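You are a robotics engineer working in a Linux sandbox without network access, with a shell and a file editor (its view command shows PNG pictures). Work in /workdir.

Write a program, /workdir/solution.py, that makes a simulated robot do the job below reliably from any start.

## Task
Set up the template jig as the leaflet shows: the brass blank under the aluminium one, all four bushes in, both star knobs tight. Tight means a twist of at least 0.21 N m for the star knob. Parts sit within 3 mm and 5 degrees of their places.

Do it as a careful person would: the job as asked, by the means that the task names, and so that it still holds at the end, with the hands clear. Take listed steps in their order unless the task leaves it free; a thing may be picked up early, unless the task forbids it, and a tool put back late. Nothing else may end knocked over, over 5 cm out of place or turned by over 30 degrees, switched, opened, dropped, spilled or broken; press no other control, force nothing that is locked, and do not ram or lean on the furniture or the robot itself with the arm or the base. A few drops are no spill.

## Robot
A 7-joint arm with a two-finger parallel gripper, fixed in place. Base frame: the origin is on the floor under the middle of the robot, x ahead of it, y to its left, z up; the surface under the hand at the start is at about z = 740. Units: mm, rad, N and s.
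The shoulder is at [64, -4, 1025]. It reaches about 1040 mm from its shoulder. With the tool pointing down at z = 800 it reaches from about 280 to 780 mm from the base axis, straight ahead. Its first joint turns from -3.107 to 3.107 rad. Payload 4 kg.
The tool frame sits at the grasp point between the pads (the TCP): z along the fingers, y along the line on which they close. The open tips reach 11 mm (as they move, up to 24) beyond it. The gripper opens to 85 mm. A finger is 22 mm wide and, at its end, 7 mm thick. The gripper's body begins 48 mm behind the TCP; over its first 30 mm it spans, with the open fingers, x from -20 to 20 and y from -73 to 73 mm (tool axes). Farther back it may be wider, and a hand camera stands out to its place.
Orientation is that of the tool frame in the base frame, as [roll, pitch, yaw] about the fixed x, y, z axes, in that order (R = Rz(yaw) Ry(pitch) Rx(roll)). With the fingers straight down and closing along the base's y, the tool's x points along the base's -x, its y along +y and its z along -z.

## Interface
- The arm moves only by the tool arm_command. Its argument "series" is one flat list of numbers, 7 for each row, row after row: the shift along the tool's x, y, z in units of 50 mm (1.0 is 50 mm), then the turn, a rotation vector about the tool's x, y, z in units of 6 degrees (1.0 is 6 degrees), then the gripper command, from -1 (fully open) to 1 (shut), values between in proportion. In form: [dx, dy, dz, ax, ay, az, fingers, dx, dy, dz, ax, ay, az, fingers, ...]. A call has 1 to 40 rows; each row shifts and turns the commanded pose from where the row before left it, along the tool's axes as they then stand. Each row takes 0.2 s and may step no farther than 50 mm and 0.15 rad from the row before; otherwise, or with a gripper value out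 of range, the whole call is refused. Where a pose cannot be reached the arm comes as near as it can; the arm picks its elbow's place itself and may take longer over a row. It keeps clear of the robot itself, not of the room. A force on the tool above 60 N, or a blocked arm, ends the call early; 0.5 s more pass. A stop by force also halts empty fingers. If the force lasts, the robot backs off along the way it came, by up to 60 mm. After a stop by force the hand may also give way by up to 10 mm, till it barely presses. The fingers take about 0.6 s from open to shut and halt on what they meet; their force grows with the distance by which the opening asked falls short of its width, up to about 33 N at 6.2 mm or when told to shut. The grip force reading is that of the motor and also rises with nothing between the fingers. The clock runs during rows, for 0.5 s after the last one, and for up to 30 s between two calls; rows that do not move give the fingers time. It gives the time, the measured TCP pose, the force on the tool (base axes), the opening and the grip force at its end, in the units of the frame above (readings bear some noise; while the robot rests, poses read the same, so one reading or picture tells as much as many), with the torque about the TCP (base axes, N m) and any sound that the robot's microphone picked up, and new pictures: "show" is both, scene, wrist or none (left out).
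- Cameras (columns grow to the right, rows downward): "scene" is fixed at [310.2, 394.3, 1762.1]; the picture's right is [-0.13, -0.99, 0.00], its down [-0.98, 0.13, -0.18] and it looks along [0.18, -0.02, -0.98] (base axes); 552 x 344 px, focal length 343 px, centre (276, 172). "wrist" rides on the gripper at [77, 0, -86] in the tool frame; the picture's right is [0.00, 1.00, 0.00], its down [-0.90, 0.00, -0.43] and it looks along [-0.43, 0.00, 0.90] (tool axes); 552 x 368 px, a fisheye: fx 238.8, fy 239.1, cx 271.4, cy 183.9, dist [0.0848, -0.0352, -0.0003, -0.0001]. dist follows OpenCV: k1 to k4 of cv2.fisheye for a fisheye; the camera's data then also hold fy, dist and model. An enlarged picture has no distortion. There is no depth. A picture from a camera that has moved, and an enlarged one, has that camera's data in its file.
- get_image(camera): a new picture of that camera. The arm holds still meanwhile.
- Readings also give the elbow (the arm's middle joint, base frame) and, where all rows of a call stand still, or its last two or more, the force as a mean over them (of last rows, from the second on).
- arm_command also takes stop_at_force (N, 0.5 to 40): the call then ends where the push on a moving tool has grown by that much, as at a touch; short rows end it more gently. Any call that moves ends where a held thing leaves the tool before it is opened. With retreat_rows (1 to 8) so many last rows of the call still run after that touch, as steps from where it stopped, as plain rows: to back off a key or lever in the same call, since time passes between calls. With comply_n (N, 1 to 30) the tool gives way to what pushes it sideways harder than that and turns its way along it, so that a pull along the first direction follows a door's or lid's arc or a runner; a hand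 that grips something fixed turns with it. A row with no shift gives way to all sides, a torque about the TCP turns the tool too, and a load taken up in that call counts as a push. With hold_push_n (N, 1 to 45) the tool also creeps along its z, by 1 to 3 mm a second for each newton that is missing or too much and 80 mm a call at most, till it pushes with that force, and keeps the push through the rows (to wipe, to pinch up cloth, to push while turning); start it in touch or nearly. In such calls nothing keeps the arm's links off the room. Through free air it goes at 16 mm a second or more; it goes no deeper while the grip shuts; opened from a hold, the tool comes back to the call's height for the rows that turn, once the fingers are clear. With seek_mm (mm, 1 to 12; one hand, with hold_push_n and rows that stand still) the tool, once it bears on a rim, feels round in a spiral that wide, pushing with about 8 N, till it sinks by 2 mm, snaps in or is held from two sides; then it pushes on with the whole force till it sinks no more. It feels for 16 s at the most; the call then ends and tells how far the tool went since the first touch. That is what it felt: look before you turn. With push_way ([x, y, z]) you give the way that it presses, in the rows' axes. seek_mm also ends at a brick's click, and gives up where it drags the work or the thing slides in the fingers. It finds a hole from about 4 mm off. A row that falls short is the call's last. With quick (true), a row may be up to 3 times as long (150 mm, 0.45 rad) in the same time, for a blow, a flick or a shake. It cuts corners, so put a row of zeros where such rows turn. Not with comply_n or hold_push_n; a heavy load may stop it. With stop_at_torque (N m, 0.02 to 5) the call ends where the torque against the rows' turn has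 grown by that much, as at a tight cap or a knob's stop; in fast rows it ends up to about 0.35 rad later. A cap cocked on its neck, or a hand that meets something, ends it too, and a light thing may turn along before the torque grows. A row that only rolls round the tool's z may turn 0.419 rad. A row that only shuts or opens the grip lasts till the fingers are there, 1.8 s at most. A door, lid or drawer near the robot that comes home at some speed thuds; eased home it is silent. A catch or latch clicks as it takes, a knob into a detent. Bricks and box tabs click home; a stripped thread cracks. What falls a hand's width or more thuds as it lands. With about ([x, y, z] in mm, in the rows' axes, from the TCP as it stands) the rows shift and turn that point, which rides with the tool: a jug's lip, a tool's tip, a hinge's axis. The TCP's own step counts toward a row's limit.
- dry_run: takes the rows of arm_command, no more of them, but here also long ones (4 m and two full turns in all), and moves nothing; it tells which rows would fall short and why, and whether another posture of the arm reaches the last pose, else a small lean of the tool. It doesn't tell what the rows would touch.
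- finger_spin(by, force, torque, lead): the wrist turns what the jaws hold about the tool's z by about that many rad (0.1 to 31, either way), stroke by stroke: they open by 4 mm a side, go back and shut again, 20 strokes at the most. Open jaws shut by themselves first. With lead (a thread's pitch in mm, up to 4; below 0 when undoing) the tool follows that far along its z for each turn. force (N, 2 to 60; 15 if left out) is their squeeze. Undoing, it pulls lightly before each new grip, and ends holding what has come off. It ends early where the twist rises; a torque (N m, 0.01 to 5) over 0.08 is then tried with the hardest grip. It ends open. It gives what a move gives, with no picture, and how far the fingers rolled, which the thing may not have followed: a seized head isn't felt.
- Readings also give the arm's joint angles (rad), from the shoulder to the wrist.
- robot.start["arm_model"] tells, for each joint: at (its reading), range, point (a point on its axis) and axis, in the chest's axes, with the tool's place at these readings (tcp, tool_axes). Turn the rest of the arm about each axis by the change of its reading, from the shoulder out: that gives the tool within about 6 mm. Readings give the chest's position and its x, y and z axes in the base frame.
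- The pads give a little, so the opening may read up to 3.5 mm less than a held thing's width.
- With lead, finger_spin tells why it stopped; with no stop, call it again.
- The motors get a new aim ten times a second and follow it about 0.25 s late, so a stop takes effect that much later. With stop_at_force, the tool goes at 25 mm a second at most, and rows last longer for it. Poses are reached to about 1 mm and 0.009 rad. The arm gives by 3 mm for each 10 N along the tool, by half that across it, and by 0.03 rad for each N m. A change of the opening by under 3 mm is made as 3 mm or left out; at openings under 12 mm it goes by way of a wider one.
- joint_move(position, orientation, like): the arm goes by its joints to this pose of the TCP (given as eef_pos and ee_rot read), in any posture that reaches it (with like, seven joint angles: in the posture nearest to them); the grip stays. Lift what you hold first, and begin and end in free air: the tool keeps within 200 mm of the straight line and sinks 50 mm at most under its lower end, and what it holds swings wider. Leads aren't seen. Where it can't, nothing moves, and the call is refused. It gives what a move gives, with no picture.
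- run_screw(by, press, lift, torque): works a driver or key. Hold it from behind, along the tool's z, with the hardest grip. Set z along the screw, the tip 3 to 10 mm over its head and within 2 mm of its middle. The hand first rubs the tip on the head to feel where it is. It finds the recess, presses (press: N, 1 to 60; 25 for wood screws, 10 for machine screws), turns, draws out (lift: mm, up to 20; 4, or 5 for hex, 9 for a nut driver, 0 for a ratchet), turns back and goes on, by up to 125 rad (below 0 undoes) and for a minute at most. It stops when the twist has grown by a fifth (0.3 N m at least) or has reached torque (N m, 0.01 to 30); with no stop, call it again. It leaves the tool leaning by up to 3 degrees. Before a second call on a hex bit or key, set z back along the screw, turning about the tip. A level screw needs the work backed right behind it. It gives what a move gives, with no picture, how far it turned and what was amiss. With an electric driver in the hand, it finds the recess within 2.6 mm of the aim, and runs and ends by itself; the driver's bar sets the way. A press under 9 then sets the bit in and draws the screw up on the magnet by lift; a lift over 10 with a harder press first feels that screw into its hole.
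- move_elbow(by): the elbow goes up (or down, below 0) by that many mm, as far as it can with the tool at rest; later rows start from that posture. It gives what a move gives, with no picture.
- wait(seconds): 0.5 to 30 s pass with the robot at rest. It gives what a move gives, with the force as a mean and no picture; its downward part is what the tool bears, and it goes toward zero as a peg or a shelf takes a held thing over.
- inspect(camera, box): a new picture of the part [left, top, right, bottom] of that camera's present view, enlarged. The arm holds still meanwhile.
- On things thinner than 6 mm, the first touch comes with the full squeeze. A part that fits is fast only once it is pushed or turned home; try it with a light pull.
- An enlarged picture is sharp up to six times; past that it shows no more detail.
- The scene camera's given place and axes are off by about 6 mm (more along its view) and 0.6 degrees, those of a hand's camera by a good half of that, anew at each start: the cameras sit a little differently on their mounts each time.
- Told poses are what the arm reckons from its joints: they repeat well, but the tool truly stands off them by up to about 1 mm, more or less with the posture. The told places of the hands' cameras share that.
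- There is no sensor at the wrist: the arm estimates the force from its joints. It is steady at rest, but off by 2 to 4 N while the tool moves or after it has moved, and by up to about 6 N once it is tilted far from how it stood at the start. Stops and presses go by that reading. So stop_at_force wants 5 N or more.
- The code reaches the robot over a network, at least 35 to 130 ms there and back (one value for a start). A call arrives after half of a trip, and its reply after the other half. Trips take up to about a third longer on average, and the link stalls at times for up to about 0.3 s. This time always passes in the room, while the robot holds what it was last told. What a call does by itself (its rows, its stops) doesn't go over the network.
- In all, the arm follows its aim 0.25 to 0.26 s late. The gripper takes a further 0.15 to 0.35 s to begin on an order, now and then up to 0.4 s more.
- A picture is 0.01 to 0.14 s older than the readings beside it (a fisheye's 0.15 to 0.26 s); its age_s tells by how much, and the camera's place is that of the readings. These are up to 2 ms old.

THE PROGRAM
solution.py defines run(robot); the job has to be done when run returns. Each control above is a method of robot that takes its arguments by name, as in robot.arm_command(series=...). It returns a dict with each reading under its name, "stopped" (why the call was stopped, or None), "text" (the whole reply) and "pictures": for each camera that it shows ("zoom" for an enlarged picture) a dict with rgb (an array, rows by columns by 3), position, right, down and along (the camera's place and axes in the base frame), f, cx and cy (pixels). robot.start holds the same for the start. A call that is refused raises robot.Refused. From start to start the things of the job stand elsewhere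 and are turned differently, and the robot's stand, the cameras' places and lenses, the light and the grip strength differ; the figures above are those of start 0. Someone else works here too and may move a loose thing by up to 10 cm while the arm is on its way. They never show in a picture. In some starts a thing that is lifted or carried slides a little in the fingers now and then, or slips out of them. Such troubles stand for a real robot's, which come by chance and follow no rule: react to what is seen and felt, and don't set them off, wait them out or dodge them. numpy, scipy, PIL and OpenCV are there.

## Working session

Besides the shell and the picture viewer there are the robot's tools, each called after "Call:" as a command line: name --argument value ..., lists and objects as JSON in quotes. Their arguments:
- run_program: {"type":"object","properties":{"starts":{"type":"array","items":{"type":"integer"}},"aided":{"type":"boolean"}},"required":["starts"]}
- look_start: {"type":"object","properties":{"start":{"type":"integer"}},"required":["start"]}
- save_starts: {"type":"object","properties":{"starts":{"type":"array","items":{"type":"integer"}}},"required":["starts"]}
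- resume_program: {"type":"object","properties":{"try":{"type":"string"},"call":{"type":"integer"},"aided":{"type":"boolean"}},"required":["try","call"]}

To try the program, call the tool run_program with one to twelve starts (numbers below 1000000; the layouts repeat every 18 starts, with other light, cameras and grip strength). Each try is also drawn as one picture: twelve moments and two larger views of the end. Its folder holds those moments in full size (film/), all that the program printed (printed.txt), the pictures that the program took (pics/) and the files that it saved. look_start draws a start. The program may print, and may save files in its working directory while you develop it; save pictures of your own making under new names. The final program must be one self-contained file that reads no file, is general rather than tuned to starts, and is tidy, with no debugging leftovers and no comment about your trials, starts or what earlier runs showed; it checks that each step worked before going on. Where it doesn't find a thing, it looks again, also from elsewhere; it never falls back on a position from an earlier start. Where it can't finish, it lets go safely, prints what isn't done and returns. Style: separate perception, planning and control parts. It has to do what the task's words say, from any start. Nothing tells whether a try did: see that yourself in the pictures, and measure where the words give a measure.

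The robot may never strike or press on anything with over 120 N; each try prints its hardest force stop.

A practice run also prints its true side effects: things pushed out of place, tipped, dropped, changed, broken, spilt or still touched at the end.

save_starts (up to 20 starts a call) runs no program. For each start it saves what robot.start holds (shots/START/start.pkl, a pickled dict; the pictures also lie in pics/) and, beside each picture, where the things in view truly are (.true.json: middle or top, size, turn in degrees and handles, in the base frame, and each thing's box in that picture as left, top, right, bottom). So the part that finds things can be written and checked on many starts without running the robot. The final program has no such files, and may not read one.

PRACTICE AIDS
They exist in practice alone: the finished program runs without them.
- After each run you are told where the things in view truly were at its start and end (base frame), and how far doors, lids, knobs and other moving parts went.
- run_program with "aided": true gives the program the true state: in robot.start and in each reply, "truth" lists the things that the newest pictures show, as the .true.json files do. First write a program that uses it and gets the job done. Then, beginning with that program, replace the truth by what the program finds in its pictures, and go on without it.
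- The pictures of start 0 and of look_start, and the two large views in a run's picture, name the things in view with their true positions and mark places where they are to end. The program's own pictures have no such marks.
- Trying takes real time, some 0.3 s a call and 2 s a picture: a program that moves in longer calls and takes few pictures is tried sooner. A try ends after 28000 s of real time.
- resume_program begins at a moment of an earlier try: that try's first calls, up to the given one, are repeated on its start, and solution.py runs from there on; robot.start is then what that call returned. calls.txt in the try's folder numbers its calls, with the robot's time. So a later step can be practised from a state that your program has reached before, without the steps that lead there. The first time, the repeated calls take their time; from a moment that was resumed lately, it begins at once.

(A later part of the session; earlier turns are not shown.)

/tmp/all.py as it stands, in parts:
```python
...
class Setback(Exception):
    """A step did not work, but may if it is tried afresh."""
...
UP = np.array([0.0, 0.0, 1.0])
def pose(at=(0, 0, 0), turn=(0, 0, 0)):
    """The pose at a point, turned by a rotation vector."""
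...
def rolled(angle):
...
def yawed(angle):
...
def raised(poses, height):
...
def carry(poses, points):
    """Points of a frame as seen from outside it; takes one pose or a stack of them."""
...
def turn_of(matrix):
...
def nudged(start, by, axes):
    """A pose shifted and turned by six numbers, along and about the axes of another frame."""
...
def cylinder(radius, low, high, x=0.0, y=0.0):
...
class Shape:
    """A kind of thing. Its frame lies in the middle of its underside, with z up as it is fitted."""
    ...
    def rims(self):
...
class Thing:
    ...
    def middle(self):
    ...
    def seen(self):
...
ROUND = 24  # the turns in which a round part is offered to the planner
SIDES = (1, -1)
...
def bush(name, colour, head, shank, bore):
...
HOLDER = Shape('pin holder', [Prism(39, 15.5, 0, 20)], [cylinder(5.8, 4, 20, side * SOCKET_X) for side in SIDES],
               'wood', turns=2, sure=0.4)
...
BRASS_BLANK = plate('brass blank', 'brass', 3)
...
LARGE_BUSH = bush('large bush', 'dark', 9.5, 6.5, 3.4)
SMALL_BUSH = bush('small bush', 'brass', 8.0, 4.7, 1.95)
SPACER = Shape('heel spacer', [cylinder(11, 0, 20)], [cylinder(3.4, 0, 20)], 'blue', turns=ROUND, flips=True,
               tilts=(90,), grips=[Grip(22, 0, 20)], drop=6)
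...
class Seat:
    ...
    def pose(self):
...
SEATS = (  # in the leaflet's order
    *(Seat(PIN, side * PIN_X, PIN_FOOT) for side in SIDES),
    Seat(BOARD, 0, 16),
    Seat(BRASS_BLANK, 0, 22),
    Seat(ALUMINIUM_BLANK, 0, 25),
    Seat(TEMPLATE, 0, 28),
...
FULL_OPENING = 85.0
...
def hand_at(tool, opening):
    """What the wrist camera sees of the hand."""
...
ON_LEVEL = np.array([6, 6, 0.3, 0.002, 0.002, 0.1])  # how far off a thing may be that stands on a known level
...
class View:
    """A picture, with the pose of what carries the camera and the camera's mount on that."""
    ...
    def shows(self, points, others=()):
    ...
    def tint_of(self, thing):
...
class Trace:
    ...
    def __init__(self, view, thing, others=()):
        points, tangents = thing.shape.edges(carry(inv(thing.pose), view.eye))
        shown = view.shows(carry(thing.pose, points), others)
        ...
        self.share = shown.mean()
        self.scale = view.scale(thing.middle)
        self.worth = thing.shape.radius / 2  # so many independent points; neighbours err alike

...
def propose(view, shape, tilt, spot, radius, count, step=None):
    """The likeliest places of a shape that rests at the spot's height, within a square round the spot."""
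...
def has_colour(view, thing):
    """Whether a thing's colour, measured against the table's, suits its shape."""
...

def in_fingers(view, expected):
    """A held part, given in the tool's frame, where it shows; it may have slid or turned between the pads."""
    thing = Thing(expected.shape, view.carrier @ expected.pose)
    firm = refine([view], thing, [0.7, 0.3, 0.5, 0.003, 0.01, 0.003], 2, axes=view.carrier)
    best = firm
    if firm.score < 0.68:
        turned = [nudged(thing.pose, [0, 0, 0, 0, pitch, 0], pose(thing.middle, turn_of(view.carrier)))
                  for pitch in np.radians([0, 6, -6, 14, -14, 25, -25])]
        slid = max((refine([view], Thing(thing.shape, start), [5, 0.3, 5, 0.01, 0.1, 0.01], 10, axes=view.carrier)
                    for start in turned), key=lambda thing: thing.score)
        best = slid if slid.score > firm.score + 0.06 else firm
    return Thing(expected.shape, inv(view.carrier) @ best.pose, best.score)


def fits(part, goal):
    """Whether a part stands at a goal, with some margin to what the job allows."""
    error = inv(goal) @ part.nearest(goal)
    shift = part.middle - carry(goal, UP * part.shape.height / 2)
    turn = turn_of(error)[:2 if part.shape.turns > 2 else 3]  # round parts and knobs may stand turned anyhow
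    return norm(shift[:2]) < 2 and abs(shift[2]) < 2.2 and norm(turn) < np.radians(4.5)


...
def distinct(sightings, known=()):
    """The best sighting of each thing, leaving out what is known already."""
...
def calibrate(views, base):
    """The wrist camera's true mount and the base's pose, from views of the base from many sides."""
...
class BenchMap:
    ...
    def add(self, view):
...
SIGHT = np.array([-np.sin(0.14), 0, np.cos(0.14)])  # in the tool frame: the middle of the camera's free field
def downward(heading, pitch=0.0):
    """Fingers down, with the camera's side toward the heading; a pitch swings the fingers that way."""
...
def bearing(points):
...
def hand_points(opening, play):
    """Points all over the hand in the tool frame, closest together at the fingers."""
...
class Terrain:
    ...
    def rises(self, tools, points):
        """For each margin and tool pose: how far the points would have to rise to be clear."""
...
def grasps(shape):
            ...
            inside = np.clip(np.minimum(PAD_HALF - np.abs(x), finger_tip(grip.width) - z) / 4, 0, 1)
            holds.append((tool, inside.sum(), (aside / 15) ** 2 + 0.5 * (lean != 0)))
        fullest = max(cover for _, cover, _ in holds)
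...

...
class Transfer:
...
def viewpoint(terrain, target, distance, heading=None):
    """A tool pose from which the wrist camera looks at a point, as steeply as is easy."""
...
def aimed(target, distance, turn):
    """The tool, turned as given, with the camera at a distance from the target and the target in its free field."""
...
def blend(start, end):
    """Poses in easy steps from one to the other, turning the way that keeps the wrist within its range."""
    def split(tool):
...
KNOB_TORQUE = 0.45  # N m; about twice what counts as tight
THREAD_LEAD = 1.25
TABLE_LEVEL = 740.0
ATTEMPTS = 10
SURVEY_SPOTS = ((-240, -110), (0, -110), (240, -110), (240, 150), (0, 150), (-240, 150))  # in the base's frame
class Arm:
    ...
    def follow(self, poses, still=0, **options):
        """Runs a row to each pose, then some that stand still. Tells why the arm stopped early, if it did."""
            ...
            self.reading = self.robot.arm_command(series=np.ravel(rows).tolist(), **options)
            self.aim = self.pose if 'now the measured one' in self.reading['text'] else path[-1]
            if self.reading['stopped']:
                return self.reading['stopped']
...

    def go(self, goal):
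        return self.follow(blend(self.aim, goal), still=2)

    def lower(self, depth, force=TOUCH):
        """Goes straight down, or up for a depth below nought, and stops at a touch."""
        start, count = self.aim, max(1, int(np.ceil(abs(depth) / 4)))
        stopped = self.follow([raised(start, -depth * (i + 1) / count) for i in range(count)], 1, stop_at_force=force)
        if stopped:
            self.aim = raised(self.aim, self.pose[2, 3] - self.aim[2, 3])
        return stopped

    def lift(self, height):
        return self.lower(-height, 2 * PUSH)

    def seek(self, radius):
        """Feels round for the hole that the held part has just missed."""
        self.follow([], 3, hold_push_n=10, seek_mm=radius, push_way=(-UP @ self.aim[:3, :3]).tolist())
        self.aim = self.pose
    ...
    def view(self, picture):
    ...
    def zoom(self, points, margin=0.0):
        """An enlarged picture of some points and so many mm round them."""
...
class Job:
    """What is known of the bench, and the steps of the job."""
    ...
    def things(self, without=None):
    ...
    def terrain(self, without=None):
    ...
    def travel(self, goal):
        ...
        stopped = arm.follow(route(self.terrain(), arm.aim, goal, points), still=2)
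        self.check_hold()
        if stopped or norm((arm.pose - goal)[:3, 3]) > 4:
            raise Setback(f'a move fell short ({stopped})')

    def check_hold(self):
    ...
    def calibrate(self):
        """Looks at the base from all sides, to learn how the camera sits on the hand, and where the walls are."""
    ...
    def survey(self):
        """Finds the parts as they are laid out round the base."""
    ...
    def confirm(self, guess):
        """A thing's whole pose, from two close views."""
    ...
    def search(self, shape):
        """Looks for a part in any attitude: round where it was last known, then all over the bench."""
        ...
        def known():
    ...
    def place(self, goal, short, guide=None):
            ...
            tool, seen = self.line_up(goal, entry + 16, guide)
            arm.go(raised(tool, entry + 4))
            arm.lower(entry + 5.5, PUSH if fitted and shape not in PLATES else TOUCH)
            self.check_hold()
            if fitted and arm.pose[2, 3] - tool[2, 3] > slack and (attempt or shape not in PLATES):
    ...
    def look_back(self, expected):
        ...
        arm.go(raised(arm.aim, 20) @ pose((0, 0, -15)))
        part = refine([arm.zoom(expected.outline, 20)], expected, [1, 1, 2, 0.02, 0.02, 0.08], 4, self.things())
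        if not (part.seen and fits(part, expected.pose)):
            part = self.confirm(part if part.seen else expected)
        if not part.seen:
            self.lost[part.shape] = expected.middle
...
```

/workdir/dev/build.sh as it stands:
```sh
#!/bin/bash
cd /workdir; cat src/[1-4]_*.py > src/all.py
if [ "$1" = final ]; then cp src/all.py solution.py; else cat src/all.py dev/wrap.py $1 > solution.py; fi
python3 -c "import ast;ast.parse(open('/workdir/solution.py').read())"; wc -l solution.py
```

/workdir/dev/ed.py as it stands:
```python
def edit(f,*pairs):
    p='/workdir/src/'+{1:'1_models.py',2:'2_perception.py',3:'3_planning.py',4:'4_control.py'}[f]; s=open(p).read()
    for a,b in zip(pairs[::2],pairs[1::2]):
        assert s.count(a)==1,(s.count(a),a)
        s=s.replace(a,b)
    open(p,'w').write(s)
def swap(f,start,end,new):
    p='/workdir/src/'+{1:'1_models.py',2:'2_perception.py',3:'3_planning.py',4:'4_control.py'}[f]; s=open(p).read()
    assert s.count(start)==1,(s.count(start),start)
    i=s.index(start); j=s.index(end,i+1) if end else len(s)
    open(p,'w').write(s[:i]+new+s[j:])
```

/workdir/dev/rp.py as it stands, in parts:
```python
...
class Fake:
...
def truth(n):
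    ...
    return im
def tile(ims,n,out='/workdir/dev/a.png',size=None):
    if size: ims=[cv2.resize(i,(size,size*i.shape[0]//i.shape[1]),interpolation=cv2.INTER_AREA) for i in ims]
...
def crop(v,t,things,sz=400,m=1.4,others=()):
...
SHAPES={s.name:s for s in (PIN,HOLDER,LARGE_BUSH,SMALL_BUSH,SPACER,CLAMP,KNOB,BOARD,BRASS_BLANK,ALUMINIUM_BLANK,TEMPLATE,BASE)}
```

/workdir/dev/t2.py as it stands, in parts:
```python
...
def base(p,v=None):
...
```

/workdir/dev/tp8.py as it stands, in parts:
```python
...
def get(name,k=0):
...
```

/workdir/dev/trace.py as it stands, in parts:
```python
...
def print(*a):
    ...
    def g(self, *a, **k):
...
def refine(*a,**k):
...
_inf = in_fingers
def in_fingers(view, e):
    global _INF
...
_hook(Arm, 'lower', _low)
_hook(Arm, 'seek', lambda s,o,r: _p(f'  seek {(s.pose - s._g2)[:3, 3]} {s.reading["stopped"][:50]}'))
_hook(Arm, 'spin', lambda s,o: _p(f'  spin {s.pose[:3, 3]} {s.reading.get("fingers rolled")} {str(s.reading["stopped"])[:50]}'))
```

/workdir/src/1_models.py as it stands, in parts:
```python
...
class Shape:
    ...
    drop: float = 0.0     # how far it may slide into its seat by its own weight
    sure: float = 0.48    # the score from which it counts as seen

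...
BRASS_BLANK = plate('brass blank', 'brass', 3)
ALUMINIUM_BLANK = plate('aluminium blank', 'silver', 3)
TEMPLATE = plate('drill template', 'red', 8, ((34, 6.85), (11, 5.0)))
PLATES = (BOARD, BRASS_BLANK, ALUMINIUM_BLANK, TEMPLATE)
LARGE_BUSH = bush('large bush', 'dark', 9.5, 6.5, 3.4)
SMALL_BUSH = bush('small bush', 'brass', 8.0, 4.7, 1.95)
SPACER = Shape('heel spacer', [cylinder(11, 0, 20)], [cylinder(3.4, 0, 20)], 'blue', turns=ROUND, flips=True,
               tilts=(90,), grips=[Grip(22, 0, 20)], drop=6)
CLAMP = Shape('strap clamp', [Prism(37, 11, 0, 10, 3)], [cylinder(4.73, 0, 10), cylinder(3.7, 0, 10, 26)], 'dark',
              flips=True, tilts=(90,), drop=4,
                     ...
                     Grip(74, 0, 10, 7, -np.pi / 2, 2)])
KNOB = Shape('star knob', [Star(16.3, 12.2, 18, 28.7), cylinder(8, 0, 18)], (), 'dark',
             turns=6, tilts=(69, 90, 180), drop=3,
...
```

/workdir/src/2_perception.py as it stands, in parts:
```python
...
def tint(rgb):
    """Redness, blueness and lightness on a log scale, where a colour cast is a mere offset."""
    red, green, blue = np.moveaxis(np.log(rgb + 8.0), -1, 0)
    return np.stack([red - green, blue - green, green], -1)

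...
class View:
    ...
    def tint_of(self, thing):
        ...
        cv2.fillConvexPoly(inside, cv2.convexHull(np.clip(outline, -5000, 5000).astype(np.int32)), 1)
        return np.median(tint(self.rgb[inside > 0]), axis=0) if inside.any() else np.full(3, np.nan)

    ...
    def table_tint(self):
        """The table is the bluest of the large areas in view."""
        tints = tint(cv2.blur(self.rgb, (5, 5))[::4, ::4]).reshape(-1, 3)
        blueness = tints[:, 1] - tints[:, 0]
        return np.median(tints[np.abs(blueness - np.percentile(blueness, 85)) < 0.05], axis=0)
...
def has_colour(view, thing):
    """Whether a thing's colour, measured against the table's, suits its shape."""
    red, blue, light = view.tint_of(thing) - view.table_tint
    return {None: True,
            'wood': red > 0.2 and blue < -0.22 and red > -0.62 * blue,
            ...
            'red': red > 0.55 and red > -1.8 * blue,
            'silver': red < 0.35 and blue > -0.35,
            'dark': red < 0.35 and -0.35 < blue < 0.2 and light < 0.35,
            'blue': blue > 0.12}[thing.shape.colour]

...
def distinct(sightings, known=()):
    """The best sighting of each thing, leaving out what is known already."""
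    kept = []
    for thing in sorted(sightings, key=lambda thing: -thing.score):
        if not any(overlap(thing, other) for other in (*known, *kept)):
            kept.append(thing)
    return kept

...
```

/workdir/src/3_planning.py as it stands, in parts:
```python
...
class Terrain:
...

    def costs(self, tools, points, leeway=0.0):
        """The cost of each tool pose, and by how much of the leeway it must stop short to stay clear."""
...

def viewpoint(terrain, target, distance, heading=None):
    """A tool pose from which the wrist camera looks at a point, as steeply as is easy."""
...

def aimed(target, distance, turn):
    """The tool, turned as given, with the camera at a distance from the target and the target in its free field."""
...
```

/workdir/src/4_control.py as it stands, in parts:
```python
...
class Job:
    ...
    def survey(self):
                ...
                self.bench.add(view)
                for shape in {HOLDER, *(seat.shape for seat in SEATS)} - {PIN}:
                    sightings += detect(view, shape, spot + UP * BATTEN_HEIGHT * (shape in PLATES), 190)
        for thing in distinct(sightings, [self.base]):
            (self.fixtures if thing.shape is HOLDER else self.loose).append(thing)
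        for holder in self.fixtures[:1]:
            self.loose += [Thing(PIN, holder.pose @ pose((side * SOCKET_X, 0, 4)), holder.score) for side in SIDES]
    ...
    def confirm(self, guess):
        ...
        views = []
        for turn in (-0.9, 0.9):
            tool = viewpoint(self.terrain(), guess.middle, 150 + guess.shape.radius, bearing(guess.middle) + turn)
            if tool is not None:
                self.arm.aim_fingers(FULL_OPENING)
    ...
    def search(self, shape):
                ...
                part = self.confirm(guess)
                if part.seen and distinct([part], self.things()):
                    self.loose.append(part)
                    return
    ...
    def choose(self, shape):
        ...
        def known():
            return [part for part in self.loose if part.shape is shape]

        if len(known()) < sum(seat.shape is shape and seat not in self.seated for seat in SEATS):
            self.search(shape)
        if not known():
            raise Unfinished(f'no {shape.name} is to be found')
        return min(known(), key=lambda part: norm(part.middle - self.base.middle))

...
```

```bash
cd /workdir; cat > /tmp/e3.py <<'E'
import sys; sys.path.insert(0,'/workdir/dev')
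from ed import *
swap(2,"def in_fingers(","def fits(",'''def in_fingers(view, expected):
    """A held part, given in the tool's frame, where it shows. It may have slid down, or been knocked askew."""
    thing = Thing(expected.shape, view.carrier @ expected.pose)
    across = view.carrier[:3, 1]
    jaws = pose(thing.middle, UP * np.arctan2(-across[0], across[1]))

    def fit(slide, pitch, spread, reach, doubt):
        start = Thing(thing.shape, nudged(thing.pose, [0, 0, -slide, 0, np.radians(pitch), 0], jaws))
        found = refine([view], start, spread, reach, axes=jaws)
        return found.score - doubt, found

    findings = [fit(0, 0, [0.6, 0.6, 0.5, 0.003, 0.005, 0.003], 2, 0)]
    findings += [fit(slide, 0, [0.4, 0.6, 2, 0.003, 0.005, 0.003], 2, 0.03) for slide in np.arange(2, 22, 2.5)]
    if max(merit for merit, _ in findings) < 0.6:
        findings += [fit(slide, pitch, [5, 0.6, 5, 0.01, 0.1, 0.01], 10, 0.08)
                     for slide in (0, 6) for pitch in (0, 6, -6, 14, -14, 25, -25)]
    _, best = max(findings, key=lambda finding: finding[0])
    return Thing(expected.shape, inv(view.carrier) @ best.pose, best.score)


''')
edit(2,"self.worth = thing.shape.radius / 2 ","self.worth = max(thing.shape.radius, thing.shape.height) / 2 ")
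edit(3,"0.5 * (lean != 0)","0.8 * (lean != 0)")
edit(4,"""            self.aim = self.pose if 'now the measured one' in self.reading['text'] else path[-1]
""","""            self.aim = self.pose if self.reading['stopped'] else path[-1]
""",
'''    def go(self, goal):
        return self.follow(blend(self.aim, goal), still=2)
''','''    def go(self, goal):
        return self.follow(blend(self.aim, goal), still=2)

    def settle(self, within):
        """In free air: makes up for a drift of the aim, till the tool is within so many of the motors' steps of it."""
        goal = self.aim
        for _ in range(4):
            drift = inv(goal) @ self.pose
            steps = np.r_[drift[:3, 3], turn_of(drift)] / MOTOR_STEP
            if np.abs(steps).max() < within:
                return True
            made_up = (steps - np.clip(steps / 4, -0.25, 0.25)) * (np.abs(steps) > 0.55) * MOTOR_STEP
            self.aim = goal @ pose(made_up[:3], made_up[3:])
            if self.go(goal):
                break
        return False
''',
"""        stopped = self.follow([raised(start, -depth * (i + 1) / count) for i in range(count)], 1, stop_at_force=force)
        if stopped:
            self.aim = raised(self.aim, self.pose[2, 3] - self.aim[2, 3])
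        return stopped
""","""        return self.follow([raised(start, -depth * (i + 1) / count) for i in range(count)], 1, stop_at_force=force)
""",
"THREAD_LEAD = 1.25\n","THREAD_LEAD = 1.25\nMOTOR_STEP = np.repeat([1.0, 0.009], 3)  # how finely a pose is reached, in shift and in turn\n",
"""        self.check_hold()
        if stopped or norm((arm.pose - goal)[:3, 3]) > 4:
            raise Setback(f'a move fell short ({stopped})')
""","""        arrived = not stopped and arm.settle(1.3)
        self.check_hold()
        if not arrived:
            raise Setback(f'a move fell short ({stopped})')
""",
"""            arm.go(raised(tool, entry + 4))
""","""            arm.go(raised(tool, entry + 4))
            arm.settle(0.65 if fitted else 1.3)
""",
"""        part = refine([arm.zoom(expected.outline, 20)], expected, [1, 1, 2, 0.02, 0.02, 0.08], 4, self.things())
        if not (part.seen and fits(part, expected.pose)):
            part = self.confirm(part if part.seen else expected)
""","""        view = arm.zoom(expected.outline, 20)
        part = refine([view], expected, [1, 1, 2, 0.02, 0.02, 0.08], 4, self.things())
        if part.seen and fits(part, expected.pose):
            part = refine([view], expected, ON_LEVEL, 3, self.things())
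        else:
            part = self.confirm(part if part.seen else expected)
""")
E
python3 /tmp/e3.py; sed -i 's/{s.reading\["stopped"\]\[:50\]}/{str(s.reading["stopped"])[18:40]} t {s.reading["t"]}/' dev/trace.py
cat > /tmp/t.py <<'E'
exec(open('/workdir/dev/rp.py').read())
i,vs,name,P,_,_=pickle.load(open('/tmp/refs.pkl','rb'))[0]
p,c,m,op=vs[0]; v=View(p,c,m,[hand_at(c,op)]); e=Thing(SHAPES[name],inv(c)@P); t0=time.time()
o=in_fingers(v,e); print(o.score,(c@o.pose-P)[:3,3],time.time()-t0)
E
python3 /tmp/t.py; dev/build.sh dev/trace.py
```

```text
0.6140711496023736 [ -0.11  -0.68 -11.03] 0.3051600456237793
1593 solution.py
```

Call:
run_program --starts '[4,2,6,9]'

```text
start 4: the program ran to its end; ended at 885 s after 294 calls; force stops 0; side effects: none; picture: runs/021_start4/film.png
truly, at the start (base frame, mm): locating pin middle [541.0, 522.0, 766.0], turned -90.0 degrees; locating pin middle [541.0, 478.0, 766.0], turned -90.0 degrees; brown backing board middle [658.0, 190.0, 755.0], turned -90.0 degrees; brass blank middle [486.0, 5.0, 753.0], turned -90.0 degrees; long aluminium blank middle [658.0, 5.0, 753.0], turned -90.0 degrees; red drill template middle [572.0, 5.0, 756.0], turned -90.0 degrees; large drill bush middle [627.0, 495.0, 749.0], turned 40.0 degrees; small drill bush middle [404.0, 306.0, 749.0], turned 70.0 degrees; small drill bush middle [355.0, 349.0, 749.0], turned 30.0 degrees; large drill bush middle [632.0, 422.0, 749.0], turned -75.0 degrees; blue heel spacer middle [629.0, 306.0, 750.0], turned 173.0 degrees; strap clamp middle [386.0, 442.0, 745.0], turned -170.0 degrees; blue heel spacer middle [675.0, 548.0, 750.0], turned -149.0 degrees; strap clamp middle [451.0, 553.0, 745.0], turned -43.0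 degrees; star knob middle [538.0, 590.0, 754.0], turned 100.0 degrees; star knob middle [375.0, 516.0, 754.0], turned 62.0 degrees
truly, at the end (base frame, mm): locating pin middle [502.0, 313.0, 767.0], turned -79.0 degrees; locating pin middle [502.0, 207.0, 767.0], turned -80.0 degrees; brown backing board middle [501.0, 260.0, 759.0], turned -90.0 degrees; brass blank middle [502.0, 260.0, 763.0], turned -90.0 degrees; long aluminium blank middle [502.0, 261.0, 766.0], turned -90.0 degrees; red drill template middle [502.0, 261.0, 772.0], turned -90.0 degrees; large drill bush middle [503.0, 295.0, 777.0], turned 73.0 degrees; small drill bush middle [503.0, 249.0, 777.0], turned 73.0 degrees; small drill bush middle [503.0, 272.0, 777.0], turned 31.0 degrees; large drill bush middle [503.0, 227.0, 777.0], turned -134.0 degrees; strap clamp middle [501.0, 160.0, 781.0], turned -90.0 degrees; blue heel spacer middle [501.0, 386.0, 766.0], turned -104.0 degrees; strap clamp middle [501.0, 360.0, 781.0], turned 90.0 degrees; star knob middle [501.0, 360.0, 801.0], turned 45.0 degrees; star knob middle [501.0, 160.0, 801.0], turned -13.0 degrees; template jig leaflet middle [851.0, 240.0, 873.0], turned -84.0 degrees
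The jig is set up and both knobs are tight.
calls 295 real 1031 cpu 38

start 2: the program ran to its end; ended at 879 s after 307 calls; force stops 0; side effects: none; picture: runs/021_start2/film.png
truly, at the start (base frame, mm): locating pin middle [522.0, -491.0, 766.0], turned 180.0 degrees; locating pin middle [478.0, -491.0, 766.0], turned 180.0 degrees; brown backing board middle [190.0, -608.0, 755.0], turned 180.0 degrees; brass blank middle [5.0, -436.0, 753.0], turned 180.0 degrees; long aluminium blank middle [5.0, -608.0, 753.0], turned 180.0 degrees; red drill template middle [5.0, -522.0, 756.0], turned 180.0 degrees; large drill bush middle [383.0, -361.0, 749.0], turned -144.0 degrees; small drill bush middle [548.0, -650.0, 749.0], turned -147.0 degrees; small drill bush middle [318.0, -631.0, 749.0], turned -99.0 degrees; large drill bush middle [591.0, -500.0, 749.0], turned 167.0 degrees; blue heel spacer middle [578.0, -583.0, 750.0], turned 73.0 degrees; strap clamp middle [393.0, -649.0, 745.0], turned -19.0 degrees; blue heel spacer middle [586.0, -355.0, 750.0], turned 159.0 degrees; strap clamp middle [494.0, -579.0, 745.0], turned 27.0 degrees; star knob middle [263.0, -313.0, 754.0], turned 43.0 degrees; star knob middle [390.0, -253.0, 754.0], turned 48.0 degrees
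truly, at the end (base frame, mm): locating pin middle [312.0, -451.0, 767.0], turned -179.0 degrees; locating pin middle [206.0, -451.0, 767.0], turned -179.0 degrees; brown backing board middle [260.0, -451.0, 759.0], turned -180.0 degrees; brass blank middle [260.0, -451.0, 763.0], turned -180.0 degrees; long aluminium blank middle [259.0, -451.0, 766.0], turned -180.0 degrees; red drill template middle [259.0, -451.0, 772.0], turned -180.0 degrees; large drill bush middle [225.0, -451.0, 777.0], turned -135.0 degrees; small drill bush middle [270.0, -451.0, 777.0], turned -117.0 degrees; small drill bush middle [248.0, -451.0, 777.0], turned -100.0 degrees; large drill bush middle [292.0, -450.0, 777.0], turned 152.0 degrees; blue heel spacer middle [386.0, -451.0, 766.0], turned 118.0 degrees; strap clamp middle [160.0, -452.0, 781.0], turned -180.0 degrees; strap clamp middle [360.0, -451.0, 781.0], turned 0.0 degrees; star knob middle [160.0, -451.0, 801.0], turned 16.0 degrees; star knob middle [360.0, -451.0, 801.0], turned 19.0 degrees; template jig leaflet middle [292.0, -818.0, 873.0], turned 178.0 degrees
Trying again: the brass blank slipped out of the fingers.
The jig is set up and both knobs are tight.
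calls 308 real 924 cpu 45

start 6: the program ran to its end; ended at 910 s after 313 calls; force stops 0; side effects: none; picture: runs/021_start6/film.png
truly, at the start (base frame, mm): locating pin middle [572.0, -541.0, 766.0], turned 180.0 degrees; locating pin middle [528.0, -541.0, 766.0], turned 180.0 degrees; brown backing board middle [240.0, -658.0, 755.0], turned 180.0 degrees; brass blank middle [55.0, -486.0, 753.0], turned 180.0 degrees; long aluminium blank middle [55.0, -658.0, 753.0], turned 180.0 degrees; red drill template middle [55.0, -572.0, 756.0], turned 180.0 degrees; large drill bush middle [335.0, -327.0, 749.0], turned 180.0 degrees; small drill bush middle [188.0, -272.0, 749.0], turned 140.0 degrees; small drill bush middle [253.0, -421.0, 749.0], turned -49.0 degrees; large drill bush middle [436.0, -399.0, 749.0], turned 83.0 degrees; blue heel spacer middle [479.0, -685.0, 750.0], turned 141.0 degrees; strap clamp middle [279.0, -583.0, 745.0], turned -50.0 degrees; blue heel spacer middle [380.0, -631.0, 750.0], turned -102.0 degrees; strap clamp middle [485.0, -597.0, 745.0], turned -131.0 degrees; star knob middle [406.0, -314.0, 754.0], turned -142.0 degrees; star knob middle [573.0, -426.0, 754.0], turned -131.0 degrees
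truly, at the end (base frame, mm): locating pin middle [363.0, -501.0, 766.0], turned 179.0 degrees; locating pin middle [257.0, -501.0, 766.0], turned 179.0 degrees; brown backing board middle [310.0, -501.0, 759.0], turned 180.0 degrees; brass blank middle [310.0, -501.0, 763.0], turned -180.0 degrees; long aluminium blank middle [310.0, -501.0, 766.0], turned -180.0 degrees; red drill template middle [310.0, -501.0, 772.0], turned -180.0 degrees; large drill bush middle [344.0, -501.0, 777.0], turned 180.0 degrees; small drill bush middle [321.0, -501.0, 777.0], turned 80.0 degrees; small drill bush middle [300.0, -501.0, 777.0], turned -48.0 degrees; large drill bush middle [276.0, -501.0, 777.0], turned 83.0 degrees; blue heel spacer middle [436.0, -502.0, 766.0], turned 170.0 degrees; strap clamp middle [210.0, -501.0, 781.0], turned -180.0 degrees; strap clamp middle [409.0, -502.0, 781.0], turned 0.0 degrees; star knob middle [210.0, -501.0, 801.0], turned -161.0 degrees; star knob middle [410.0, -501.0, 801.0], turned -167.0 degrees; template jig leaflet middle [406.0, -848.0, 873.0], turned -174.0 degrees
Trying again: the strap clamp slipped out of the fingers.
The jig is set up and both knobs are tight.
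calls 314 real 967 cpu 48

start 9: the program ran to its end; ended at 413 s after 220 calls; force stops 0; side effects: none; picture: runs/021_start9/film.png
truly, at the start (base frame, mm): locating pin middle [541.0, 522.0, 766.0], turned -90.0 degrees; locating pin middle [541.0, 478.0, 766.0], turned -90.0 degrees; brown backing board middle [658.0, 190.0, 755.0], turned -90.0 degrees; brass blank middle [486.0, 5.0, 753.0], turned -90.0 degrees; long aluminium blank middle [658.0, 5.0, 753.0], turned -90.0 degrees; red drill template middle [572.0, 5.0, 756.0], turned -90.0 degrees; large drill bush middle [747.0, 530.0, 749.0], turned 143.0 degrees; small drill bush middle [330.0, 91.0, 749.0], turned 133.0 degrees; small drill bush middle [399.0, 255.0, 749.0], turned -77.0 degrees; large drill bush middle [635.0, 332.0, 749.0], turned 8.0 degrees; blue heel spacer middle [680.0, 424.0, 750.0], turned 173.0 degrees; strap clamp middle [434.0, 487.0, 745.0], turned 174.0 degrees; blue heel spacer middle [411.0, 414.0, 750.0], turned 148.0 degrees; strap clamp middle [607.0, 600.0, 745.0], turned 68.0 degrees; star knob middle [619.0, 427.0, 754.0], turned 121.0 degrees; star knob middle [309.0, 565.0, 754.0], turned 101.0 degrees
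truly, at the end (base frame, mm): locating pin middle [501.0, 207.0, 767.0], turned -89.0 degrees; brown backing board middle [501.0, 260.0, 759.0], turned -90.0 degrees; brass blank middle [501.0, 260.0, 763.0], turned -90.0 degrees; long aluminium blank middle [501.0, 261.0, 766.0], turned -90.0 degrees; red drill template middle [501.0, 261.0, 772.0], turned -90.0 degrees; large drill bush middle [747.0, 530.0, 749.0], turned 143.0 degrees; small drill bush middle [501.0, 250.0, 777.0], turned 133.0 degrees; small drill bush middle [399.0, 255.0, 749.0], turned -77.0 degrees; large drill bush middle [635.0, 332.0, 749.0], turned 8.0 degrees; blue heel spacer middle [680.0, 424.0, 750.0], turned 173.0 degrees; strap clamp middle [434.0, 487.0, 745.0], turned 174.0 degrees; blue heel spacer middle [411.0, 414.0, 750.0], turned 148.0 degrees; strap clamp middle [607.0, 600.0, 745.0], turned 68.0 degrees; star knob middle [619.0, 427.0, 754.0], turned 121.0 degrees; star knob middle [309.0, 565.0, 754.0], turned 101.0 degrees; brass thumb nut middle [569.0, -130.0, 746.0], turned 0.0 degrees
Trying again: the small bush is not where it was seen.
Trying again: the fingers did not close on the small bush.
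Trying again: the fingers did not close on the small bush.
Trying again: the fingers did not close on the small bush.
Trying again: the fingers did not close on the small bush.
Trying again: the fingers did not close on the small bush.
Trying again: the small bush is not where it was seen.
Trying again: the small bush is not where it was seen.
Trying again: the fingers did not close on the small bush.
Trying again: the fingers did not close on the small bush.
Stopping: the small bush would not go into its place.
Not done: small bush not in place; large bush not in place; large bush not in place; heel spacer not in place; heel spacer not in place; strap clamp not in place; strap clamp not in place; star knob not in place; star knob not in place; star knob not tight; star knob not tight
calls 221 real 448 cpu 39
```

```bash
cd /workdir; t(){ cut -c1-170 runs/$1/trace.txt | sed 's/  */ /g' | sed -n "$2"; }; t 021_start9 '1,2p'; grep -n "small bush" runs/021_start9/trace.txt | head -1; t 021_start9 '29,70p'; echo; t 021_start4 '1p;3,44p'
```

```text
#19 base [500.11 260.47 739.52] -89.9 0.67
#31 survey alumi:0.94 drill:0.88 brass:0.87 backi:0.84 heel :0.78 small:0.78 large:0.78 heel :0.78 large:0.72 strap:0.72 strap:0.72 star :0.70 star :0.66 small:0.48 locat
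28:#129 PICK small bush at [329.07  91.16 748.56] tilt 0.0 cost 2.3 lean 12.0/12.0 play 6.0 short 2.4  sight 0.82
#135 hand 0.77 off [-0.12 0.1 -0.15] [ 0. 0. -0.] guide 0.73 [-0.38 0.02]
#138 down [0.26 0.23 0.38] of 13.5 F [-1.8, -0.9, 4.6] 
#142 back 0.84 off [ 0.27 0.11 -0.03] [ 0. -0. 0.]
#144 Trying again: the small bush is not where it was seen.
#146 overlook [ 569.59 -126.47 739.52] True
#150 confirm [ 568.16 -128.87 763.62] 0.76 tilt 0.3 -> [ 568.56 -128.84 760.97] 0.67 2.6
#152 PICK small bush at [ 570.68 -121.34 761.02] tilt 2.6 cost 1.0 lean 2.6/0.0 play 6.0 short 2.3 sight 0.65
#157 Trying again: the fingers did not close on the small bush.
#159 PICK small bush at [ 574.62 -123.07 761.14] tilt 2.6 cost 1.0 lean 2.6/0.0 play 6.0 short 2.3 sight 0.64
#164 Trying again: the fingers did not close on the small bush.
#167 PICK small bush at [ 576.9 -126.72 761.29] tilt 2.6 cost 1.0 lean 2.6/0.0 play 6.0 short 2.3 sight 0.67
#172 Trying again: the fingers did not close on the small bush.
#174 PICK small bush at [ 577.11 -131.43 761.41] tilt 2.6 cost 1.0 lean 2.6/0.0 play 6.0 short 2.3 sight 0.69
#179 Trying again: the fingers did not close on the small bush.
#182 PICK small bush at [ 574.68 -135.55 761.52] tilt 2.6 cost 1.0 lean 2.6/0.0 play 6.0 short 2.3 sight 0.68
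#187 Trying again: the fingers did not close on the small bush.
#189 Trying again: the small bush is not where it was seen.
#191 overlook [ 574.68 -135.55 739.52] True
#196 confirm [ 568.93 -129.46 763.95] 0.76 tilt 0.2 -> [ 568.48 -128.04 762.74] 0.71 9.2
#198 Trying again: the small bush is not where it was seen.
#200 overlook [ 568.48 -128.04 739.52] True
#204 confirm [ 568.07 -129.1 763.63] 0.76 tilt 0.4 -> [ 568.5 -129.2 761.46] 0.69 2.8
#206 PICK small bush at [ 573.92 -134.93 761.54] tilt 2.8 cost 1.1 lean 2.8/0.0 play 6.0 short 2.3 sight 0.68
#211 Trying again: the fingers did not close on the small bush.
#213 PICK small bush at [ 570.65 -136.97 761.61] tilt 2.8 cost 1.0 lean 2.8/0.0 play 6.0 short 2.3 sight 0.69
#218 Trying again: the fingers did not close on the small bush.
#218 Stopping: the small bush would not go into its place.
#220 Not done: small bush not in place; large bush not in place; large bush not in place; heel spacer not in place; heel spacer not in place; strap clamp not in place; st
#220 calls 221 real 448 cpu 39

#19 base [501.18 260.15 740.01] -89.9 0.61
#33 PICK locating pin at [540.79 478.17 766.72] tilt 0.0 cost 0.3 lean 0.0/0.0 play 6.0 short 0.0 sight 0.78
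#39 hand 0.63 off [ 0.22 -0.19 0.05] [-0.1 -0. 0. ] guide 0.16 [0. 0.]
#41 down [-0.27 0.17 -0.44] of 17.0 F [0.4, 0.4, 1.8] 
#45 back 0.81 off [-0.03 0.03 -0.07] [-0. -0. 0.]
#47 PICK locating pin at [541.1 522.16 766.67] tilt 0.0 cost 1.1 lean 0.0/0.0 play 6.0 short 0.0 sight 0.77
#53 hand 0.66 off [-0.04 -0.05 0.19] [ 0.1 0.1 -0. ] guide 0.28 [0.09 0.36]
#57 down [-0. 0.02 9.27] of 17.0 F [1.1, -0.8, 0.4] row 5: 
#58 seek [-0.6 0.32 -1.33] t 136.4
#62 back 0.78 off [ 0.23 -0.44 -0.11] [-0. -0. -0.2]
#65 PICK backing board at [658.35 190.21 755.53] tilt 0.1 cost 2.1 lean 0.1/0.0 play 6.0 short 2.8 sight 0.80
#71 hand 0.71 off [ 0.3 -0.06 -0.04] [-0. -0.1 -0.2] guide 0.09 [0. 0.]
#74 down [ 0.43 -0.28 2.55] of 39.0 F [2.3, -0.5, 1.4] row 11:
#78 back 0.73 off [0.35 0.28 0.57] [-0.1 0. 0. ]
#80 PICK brass blank at [486.27 5.22 753.77] tilt 0.3 cost 2.1 lean 0.3/0.0 play 6.0 short 4.3 sight 0.90
#86 hand 0.86 off [ 0.14 -0.08 -0.14] [-0. -0.1 -0. ] guide 0.16 [0. 0.]
#88 down [-0.16 0.29 0.79] of 33.0 F [1.7, 1.8, -0.3] row 10:
#92 back 0.82 off [ 0.19 0.13 -0.08] [-0.2 -0. -0.1]
#94 PICK aluminium blank at [658.53 5.47 754.3 ] tilt 0.3 cost 2.1 lean 0.3/0.0 play 6.0 short 4.3 sight 0.91
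#100 hand 0.85 off [-0.06 -0.03 0.42] [-0. -0.2 -0. ] guide 0.16 [0. 0.]
#102 down [-0.04 0.89 0.97] of 30.0 F [-0.1, -1.7, 2.8] row 9: 
#106 back 0.84 off [0.28 0.63 0.17] [-0.2 -0. 0.1]
#108 PICK drill template at [572.16 5.25 756.32] tilt 0.2 cost 2.1 lean 0.2/0.0 play 6.0 short 3.3 sight 0.81
#114 hand 0.71 off [ 0.38 -0.12 4.74] [-0. 0. 0.] guide 0.18 [0. 0.]
#116 down [ 0.62 -0.41 0.67] of 27.0 F [-0.6, 0.8, 5.0] 
#120 back 0.76 off [ 0.61 -0.46 0.4 ] [ 0. -0. 0.1]
#122 PICK small bush at [404.4 305.91 749.02] tilt 0.0 cost 0.8 lean 0.0/0.0 play 6.0 short 2.3 sight 0.80
#128 hand 0.75 off [0.05 0.02 0. ] [-0. 0. 0.] guide 0.64 [-0.15 -0.28]
#130 down [0.29 0.07 1.05] of 13.5 F [-2.3, -0.3, 7.9] 
#134 back 0.81 off [ 0.35 -0.33 -0.02] [ 0. -0. 0.1]
#136 PICK small bush at [355.54 348.92 749.02] tilt 0.0 cost 0.8 lean 0.0/0.0 play 6.0 short 2.3 sight 0.81
#142 hand 0.73 off [ 0.21 0.16 -0.16] [ 0. -0. -0.] guide 0.69 [-0.04 -0.57]
#145 down [0.74 0.7 1.16] of 13.5 F [-1.6, -1.5, 6.1] 
#149 back 0.78 off [ 0.8 0.53 -0.02] [ 0. -0. 0.]
#151 PICK large bush at [632.07 422.36 749.05] tilt 0.0 cost 2.7 lean 12.0/12.0 play 6.0 short 3.0 sight 0.76
#157 hand 0.73 off [-0.1 -0.01 0.18] [-0. -0.1 0. ] guide 0.43 [-0. 0.08]
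#159 down [0.99 0.12 6.41] of 13.5 F [1.6, 0.1, 0.2] row 5: 
#160 seek [0.89 1.22 2.11] t 309.8
#164 back 0.80 off [1.02 1.34 0.11] [-0. 0. 0.1]
#167 PICK large bush at [627.14 494.79 749.11] tilt 0.0 cost 2.5 lean 12.0/12.0 play 6.0 short 3.0 sight 0.65
#173 hand 0.70 off [ 0.13 -0.05 0.16] [-0. -0. -0.] guide 0.41 [0.93 1.25]
#176 down [0.54 0.52 1.18] of 13.5 F [-1.1, -1.8, 6.0] 
#180 back 0.63 off [0.3 0.13 0.08] [0. 0. 0.]
```

```bash
cd /workdir; cat > dev/tp10.py <<'E'
# survey replay with the current source: run -> sightings against truth
exec(open('/workdir/dev/rp.py').read())
def survey_views(run):
    F=Fake(run); L=F.log; P=lambda o: pose(o['eef_pos'], Rotation.from_euler('xyz', o['ee_rot']).as_rotvec())
    job=Job(F); job.calibrate(); out=[]; last=None
    for i,(n,k,o) in enumerate(L):
        if 'eef_pos' in o: last=o
        if i>F.i and n=='inspect' and len(out)<6: out.append(View(o['pictures']['zoom'],P(last),job.arm.mount,[hand_at(P(last),last['opening'])]))
    return job,out
if __name__=='__main__':
  job,V=survey_views(sys.argv[1]); p=np.array(eval(sys.argv[2]),float); shape=eval(sys.argv[3]); ims=[]
  for v,(x,y) in zip(V,SURVEY_SPOTS):
    spot=carry(job.base.pose,[x,y,0]); t=Thing(shape,pose(p))
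    if not v.shows(t.middle[None])[0]: continue
    print(spot,[(g.middle.round(0).tolist(),round(g.score,2),has_colour(v,g)) for g in propose(v,shape,0,spot,190,6)])
    o=refine([v],t,ON_LEVEL,4); print('  ',o.score,v.tint_of(o)-v.table_tint); ims.append(crop(v,o,[(o,(0,255,0))],m=5))
  tile(ims,len(ims))
E
python3 dev/tp10.py 021_start9 '[399,255,740]' SMALL_BUSH
```

```text
[390.11 260.38 739.52] [([398.0, 255.0, 749.0], 1.35, np.False_), ([329.0, 91.0, 749.0], 1.15, np.True_), ([410.0, 412.0, 749.0], 0.49, np.False_), ([502.0, 362.0, 749.0], 0.47, np.False_), ([411.0, 420.0, 749.0], 0.45, np.False_), ([502.0, 388.0, 749.0], 0.42, np.False_)]
   0.8540554329082093 [ 0.15 -0.24  0.72]
[390.32  20.38 739.52] [([329.0, 91.0, 749.0], 1.33, np.True_), ([490.0, -161.0, 749.0], 0.73, np.False_), ([572.0, -30.0, 749.0], 0.72, np.False_), ([573.0, 40.0, 749.0], 0.67, np.False_), ([534.0, 43.0, 749.0], 0.58, np.False_), ([456.0, -140.0, 749.0], 0.57, np.False_)]
   0.5575869578992135 [ 0.2  -0.75 -0.35]
[650.11 260.61 739.52] [([633.0, 334.0, 749.0], 0.58, np.False_), ([679.0, 422.0, 749.0], 0.5, np.False_), ([618.0, 413.0, 749.0], 0.48, np.False_), ([681.0, 430.0, 749.0], 0.46, np.False_), ([780.0, 364.0, 749.0], 0.45, np.False_), ([500.0, 364.0, 749.0], 0.44, np.False_)]
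   0.6917128904634259 [ 0.27 -0.72 -0.04]
```

```bash
cd /workdir; cat > /tmp/t.py <<'E'
exec(open('/workdir/dev/tp8.py').read().split("if __name__")[0])
P,vs=get('small bush',1)
o=fit(lambda r,top,c,b,low:Shape('n',[cylinder(r,low,12.5-c),cylinder(top,6,12.5),cylinder(5,0,5)],[cylinder(b,0,12.5)]),[9,8.4,.6,2.85,3],P,vs,'nut')
for s in (SMALL_BUSH,LARGE_BUSH,SPACER): print(s.name,[round(refine([v],Thing(s,o.pose),ON_LEVEL,8).score,2) for v in vs])
tile([crop(v,o,[(o,(0,255,0))],sz=330) for v in vs],3)
E
python3 /tmp/t.py; python3 - <<'E'
import json,glob
for n in (0,9):
  for f in glob.glob(f'/workdir/shots/{n}/pics/*.true.json'):
    print(n,sorted({t['name'] for t in json.load(open(f))['things']}))
E
grep -ho "[a-z ]* middle" runs/02*/*.txt | sort | uniq -c
```

```text
nut [9.   8.5  0.7  2.85 2.6 ] 0.86 0.87 [[0.1, -0.0, 0.4], [0.2, -0.9, 0.2], [0.1, 0.7, 0.2]]
small bush [0.48, 0.51, 0.55]
large bush [0.47, 0.45, 0.51]
heel spacer [0.34, 0.24, 0.28]
0 ['blue heel spacer', 'brass blank', 'brown backing board', 'large drill bush', 'locating pin', 'long aluminium blank', 'red drill template', 'small drill bush', 'star knob', 'strap clamp']
0 ['blue heel spacer', 'brass blank', 'brown backing board', 'large drill bush', 'locating pin', 'long aluminium blank', 'red drill template', 'small drill bush', 'star knob', 'strap clamp']
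9 ['blue heel spacer', 'brass blank', 'brown backing board', 'large drill bush', 'locating pin', 'long aluminium blank', 'red drill template', 'small drill bush', 'star knob', 'strap clamp']
9 ['blue heel spacer', 'brass blank', 'brown backing board', 'large drill bush', 'locating pin', 'long aluminium blank', 'red drill template', 'small drill bush', 'star knob', 'strap clamp']
```

```bash
cd /workdir; cat > /tmp/e4.py <<'E'
import sys; sys.path.insert(0,'/workdir/dev')
from ed import *
edit(1,"""LARGE_BUSH = bush('large bush', 'dark',""","""LARGE_BUSH = bush('large bush', 'grey',""",
"bush('small bush', 'brass',","bush('small bush', None,",
"SPACER = Shape(","""THUMB_NUT = Shape('thumb nut', [cylinder(9, 2.6, 11.8), cylinder(8.5, 6, 12.5)], [cylinder(2.85, 0, 12.5)],
                  turns=ROUND)  # of another kit, and much like a bush
SPACER = Shape(""",
"cylinder(3.7, 0, 10, 26)], 'dark',","cylinder(3.7, 0, 10, 26)], 'grey',",
"(), 'dark',","(), 'grey',","'aluminium blank', 'silver'","'aluminium blank', 'grey'",
"sure: float = 0.48 ","sure: float = 0.5  ")
edit(2,"""    red, blue, light = view.tint_of(thing) - view.table_tint
""","""    red, blue = view.tint_of(thing) - view.table_tint
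""",
"""            'silver': red < 0.35 and blue > -0.35,
            'dark': red < 0.35 and -0.35 < blue < 0.2 and light < 0.35,
""","""            'grey': red < 0.35 and -0.35 < blue < 0.2,
""",
'"""Redness, blueness and lightness on a log scale','"""Redness and blueness on a log scale',
"[red - green, blue - green, green]","[red - green, blue - green]",
"np.full(3, np.nan)","np.full(2, np.nan)","[::4, ::4]).reshape(-1, 3)\n        blueness","[::4, ::4]).reshape(-1, 2)\n        blueness",
'''leaving out what is known already."""
    kept = []
    for thing in sorted(sightings, key=lambda thing: -thing.score):''','''leaving out what is known already.

    Glare bleaches brass, but nothing tints aluminium: a blank that looks yellow in any view is the brass one.
    """
    kept = []
    for thing in sorted(sightings, key=lambda thing: -thing.score - 0.2 * (thing.shape is BRASS_BLANK)):''')
swap(3,"def viewpoint(","def aimed(",'''def viewpoint(terrain, target, distance, way=-UP):
    """A tool pose from which the wrist camera looks at a point, as nearly along the given way as is easy."""
    turns = [bearing(target) + turn for turn in np.radians(np.arange(-135, 136, 22.5))]
    tools = np.array([aimed(target, distance, downward(turn, pitch))
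                      for turn in turns for pitch in np.arange(-0.45, 1.1, 0.2)])
    askew = np.arccos(np.clip(tools[:, :3, :3] @ SIGHT @ way, -1, 1))
    costs = terrain.costs(tools, hand_points(FULL_OPENING, 0))[0] + (askew / 0.3) ** 2
    costs[terrain.rises(tools, hand_points(FULL_OPENING, 0))[-1] > -25] = np.inf
    return tools[costs.argmin()] if np.isfinite(costs).any() else None


''')
edit(4,"""        for turn in (-0.9, 0.9):
            tool = viewpoint(self.terrain(), guess.middle, 150 + guess.shape.radius, bearing(guess.middle) + turn)
""","""        for side in SIDES:
            way = carry(yawed(bearing(guess.middle)) @ rolled(0.55 * side), -UP)
            tool = viewpoint(self.terrain(), guess.middle, 175 + guess.shape.radius, way)
""",
"{HOLDER, *(seat","{HOLDER, THUMB_NUT, *(seat",
"if thing.shape is HOLDER else self.loose).append(thing)\n        for holder in self.fixtures[:1]:","if thing.shape in (HOLDER, THUMB_NUT) else self.loose).append(thing)\n        for holder in [thing for thing in self.fixtures if thing.shape is HOLDER][:1]:",
"""                if part.seen and distinct([part], self.things()):
""","""                if part.seen and distinct([part], self.things()) and self.terrain().bears(part):
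""",
"""        if len(known()) < sum(seat.shape is shape and seat not in self.seated for seat in SEATS):
            self.search(shape)""","""        needed = sum(seat.shape is shape and seat not in self.seated for seat in SEATS)
        if len(known()) < needed:
            self.search(shape)""",
"""            return [part for part in self.loose if part.shape is shape]
""","""            return sorted((part for part in self.loose if part.shape is shape), key=lambda part: -part.score)
""",
"min(known(), key=","min(known()[:needed], key=")
edit(3,"    def costs(self, tools",'''    def bears(self, part):
        """Whether something holds a part up where it was seen."""
        return self.rises(part.pose[None], np.vstack([part.shape.rims[0], part.shape.shell]))[1, 0] > -4

    def costs(self, tools''')
E
python3 /tmp/e4.py; cat > dev/tp11.py <<'E'
exec(open('/workdir/dev/tp10.py').read().split("if __name__")[0])
for run in sys.argv[1:]:
    job,V=survey_views(run); it=iter(V); job.overlook=lambda *a: next(it); t0=time.time(); job.survey()
    T=truth(int(run.split('start')[1])); used=set(); err=[]; miss=[]
    for t in T:
        c=[(norm(p.middle-t.middle),p) for p in job.loose if p.shape is t.shape]
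        d,p=min(c,key=lambda x:x[0]) if c else (99,None)
        if d<4: used.add(p); err.append((round(p.score,2),t.shape.name[:5]))
        else: miss.append((t.shape.name,t.middle.round(0).tolist()))
    print(run,round(time.time()-t0),'low',sorted(err)[:5],'MISS',miss,'EXTRA',[(p.shape.name,p.middle.round(0).tolist(),round(p.score,2)) for p in job.loose+job.fixtures if p not in used and p.score and p.shape is not HOLDER])
E
python3 dev/tp11.py 021_start9 021_start2 021_start4 & python3 dev/tp11.py 021_start6 020_start0 020_start14; wait
```

```text
021_start9 23 low [(0.55, 'locat'), (0.55, 'locat'), (0.66, 'star '), (0.7, 'star '), (0.72, 'large')] MISS [] EXTRA [('thumb nut', [568.0, -130.0, 746.0], 0.75)]
021_start2 21 low [(0.62, 'locat'), (0.62, 'locat'), (0.64, 'strap'), (0.72, 'large'), (0.72, 'large')] MISS [] EXTRA [('thumb nut', [-130.0, -519.0, 746.0], 0.75)]
021_start4 22 low [(0.5, 'locat'), (0.5, 'locat'), (0.59, 'heel '), (0.63, 'large'), (0.66, 'star ')] MISS [('large bush', [632.0, 422.0, 749.0])] EXTRA [('thumb nut', [569.0, -130.0, 746.0], 0.75), ('thumb nut', [633.0, 421.0, 746.0], 0.68)]
021_start6 22 low [(0.52, 'locat'), (0.52, 'locat'), (0.65, 'star '), (0.67, 'large'), (0.68, 'star ')] MISS [] EXTRA [('thumb nut', [-82.0, -569.0, 746.0], 0.74)]
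020_start0 23 low [(0.52, 'locat'), (0.52, 'locat'), (0.57, 'strap'), (0.66, 'large'), (0.67, 'heel ')] MISS [] EXTRA [('thumb nut', [569.0, -130.0, 746.0], 0.75)]
020_start14 22 low [(0.52, 'locat'), (0.52, 'locat'), (0.62, 'large'), (0.68, 'heel '), (0.69, 'star ')] MISS [('large bush', [242.0, -414.0, 749.0])] EXTRA [('thumb nut', [-129.0, -570.0, 745.0], 0.73), ('thumb nut', [243.0, -414.0, 745.0], 0.68)]
```

```bash
cd /workdir; python3 - <<'E'
import sys; sys.path.insert(0,'/workdir/dev')
from ed import *
edit(1,"""                  turns=ROUND)  # of another""","""                  'brass', turns=ROUND)  # of another""")
E
cat > dev/odd.py <<'E'
# the unusual lines of traces
import sys,re,glob
for d in sorted(glob.glob(f'/workdir/runs/{sys.argv[1]}*')):
    L=[re.sub(' +',' ',l.rstrip()) for l in open(d+'/trace.txt')]
    print('==',d.split('/')[-1],L[0][4:],'| seeks',sum(' seek ' in l for l in L),'|',L[-1][5:])
    pick=''; downs=0
    for l in L[1:-1]:
        odd=False
        if 'PICK' in l:
            pick=l; downs=0; odd='ASIDE' in l or float(l.split()[-1])<0.6 or float(re.search(r'tilt (\S+)',l)[1])>3
            if odd: print('  ',l[:125]); pick=''
            continue
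        if ' hand ' in l:
            v=[float(x) for x in re.findall(r'-?\d+\.\d*',l)]; downs+=1; odd=v[0]<0.52 or max(map(abs,v[1:4]))>1.5 or max(map(abs,v[4:7]))>1.5 or downs>1
        elif ' back ' in l:
            v=[float(x) for x in re.findall(r'-?\d+\.\d*',l)]; odd=v[0]<0.56 or max(map(abs,v[1:4]))>1.5
        elif ' knob ' in l: odd=float(l.split()[2])<0.56
        elif any(w in l for w in ('again','confirm','overlook','Stopping','lower','hook','Error')): odd=True
        if odd:
            print('  ',(pick.split(' at ')[0].split('PICK')[1] if pick else ''),l[:125]); pick=''
E
dev/build.sh dev/trace.py; python3 dev/odd.py 021_start[26]
```

```text
1602 solution.py
== 021_start2 base [ 259.72 -451.06 739.83] 180.0 0.66 | seeks 1 | calls 308 real 924 cpu 45
    brass blank #82 lower -20.0 stopped in row 6: the held thing left the tool; th F [-1.3, -0.5, 0.9]
    #82 Trying again: the brass blank slipped out of the fingers.
    #84 overlook [ 4.87 -436.72 739.83] True
    #88 confirm [ 4.6 -435.67 753.2 ] 0.94 tilt 0.1 -> [ 4.5 -435.62 753.29] 0.81 0.3
== 021_start6 base [ 309.75 -500.66 740.17] -179.8 0.67 | seeks 1 | calls 314 real 967 cpu 48
    strap clamp #215 lower -20.0 stopped in row 6: the held thing left the tool; th F [0.3, -1.1, -1.5]
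    #215 Trying again: the strap clamp slipped out of the fingers.
    #217 overlook [ 278.03 -583.27 740.17] True
    #221 confirm [ 275.3 -542.82 773.26] 0.84 tilt 83.1 -> [ 275.33 -537.04 774.05] 0.34 75.6
    #225 confirm [ 279.07 -583.44 741.44] 0.76 tilt 2.1 -> [ 278.85 -583.75 745.72] 0.8 1.6
```

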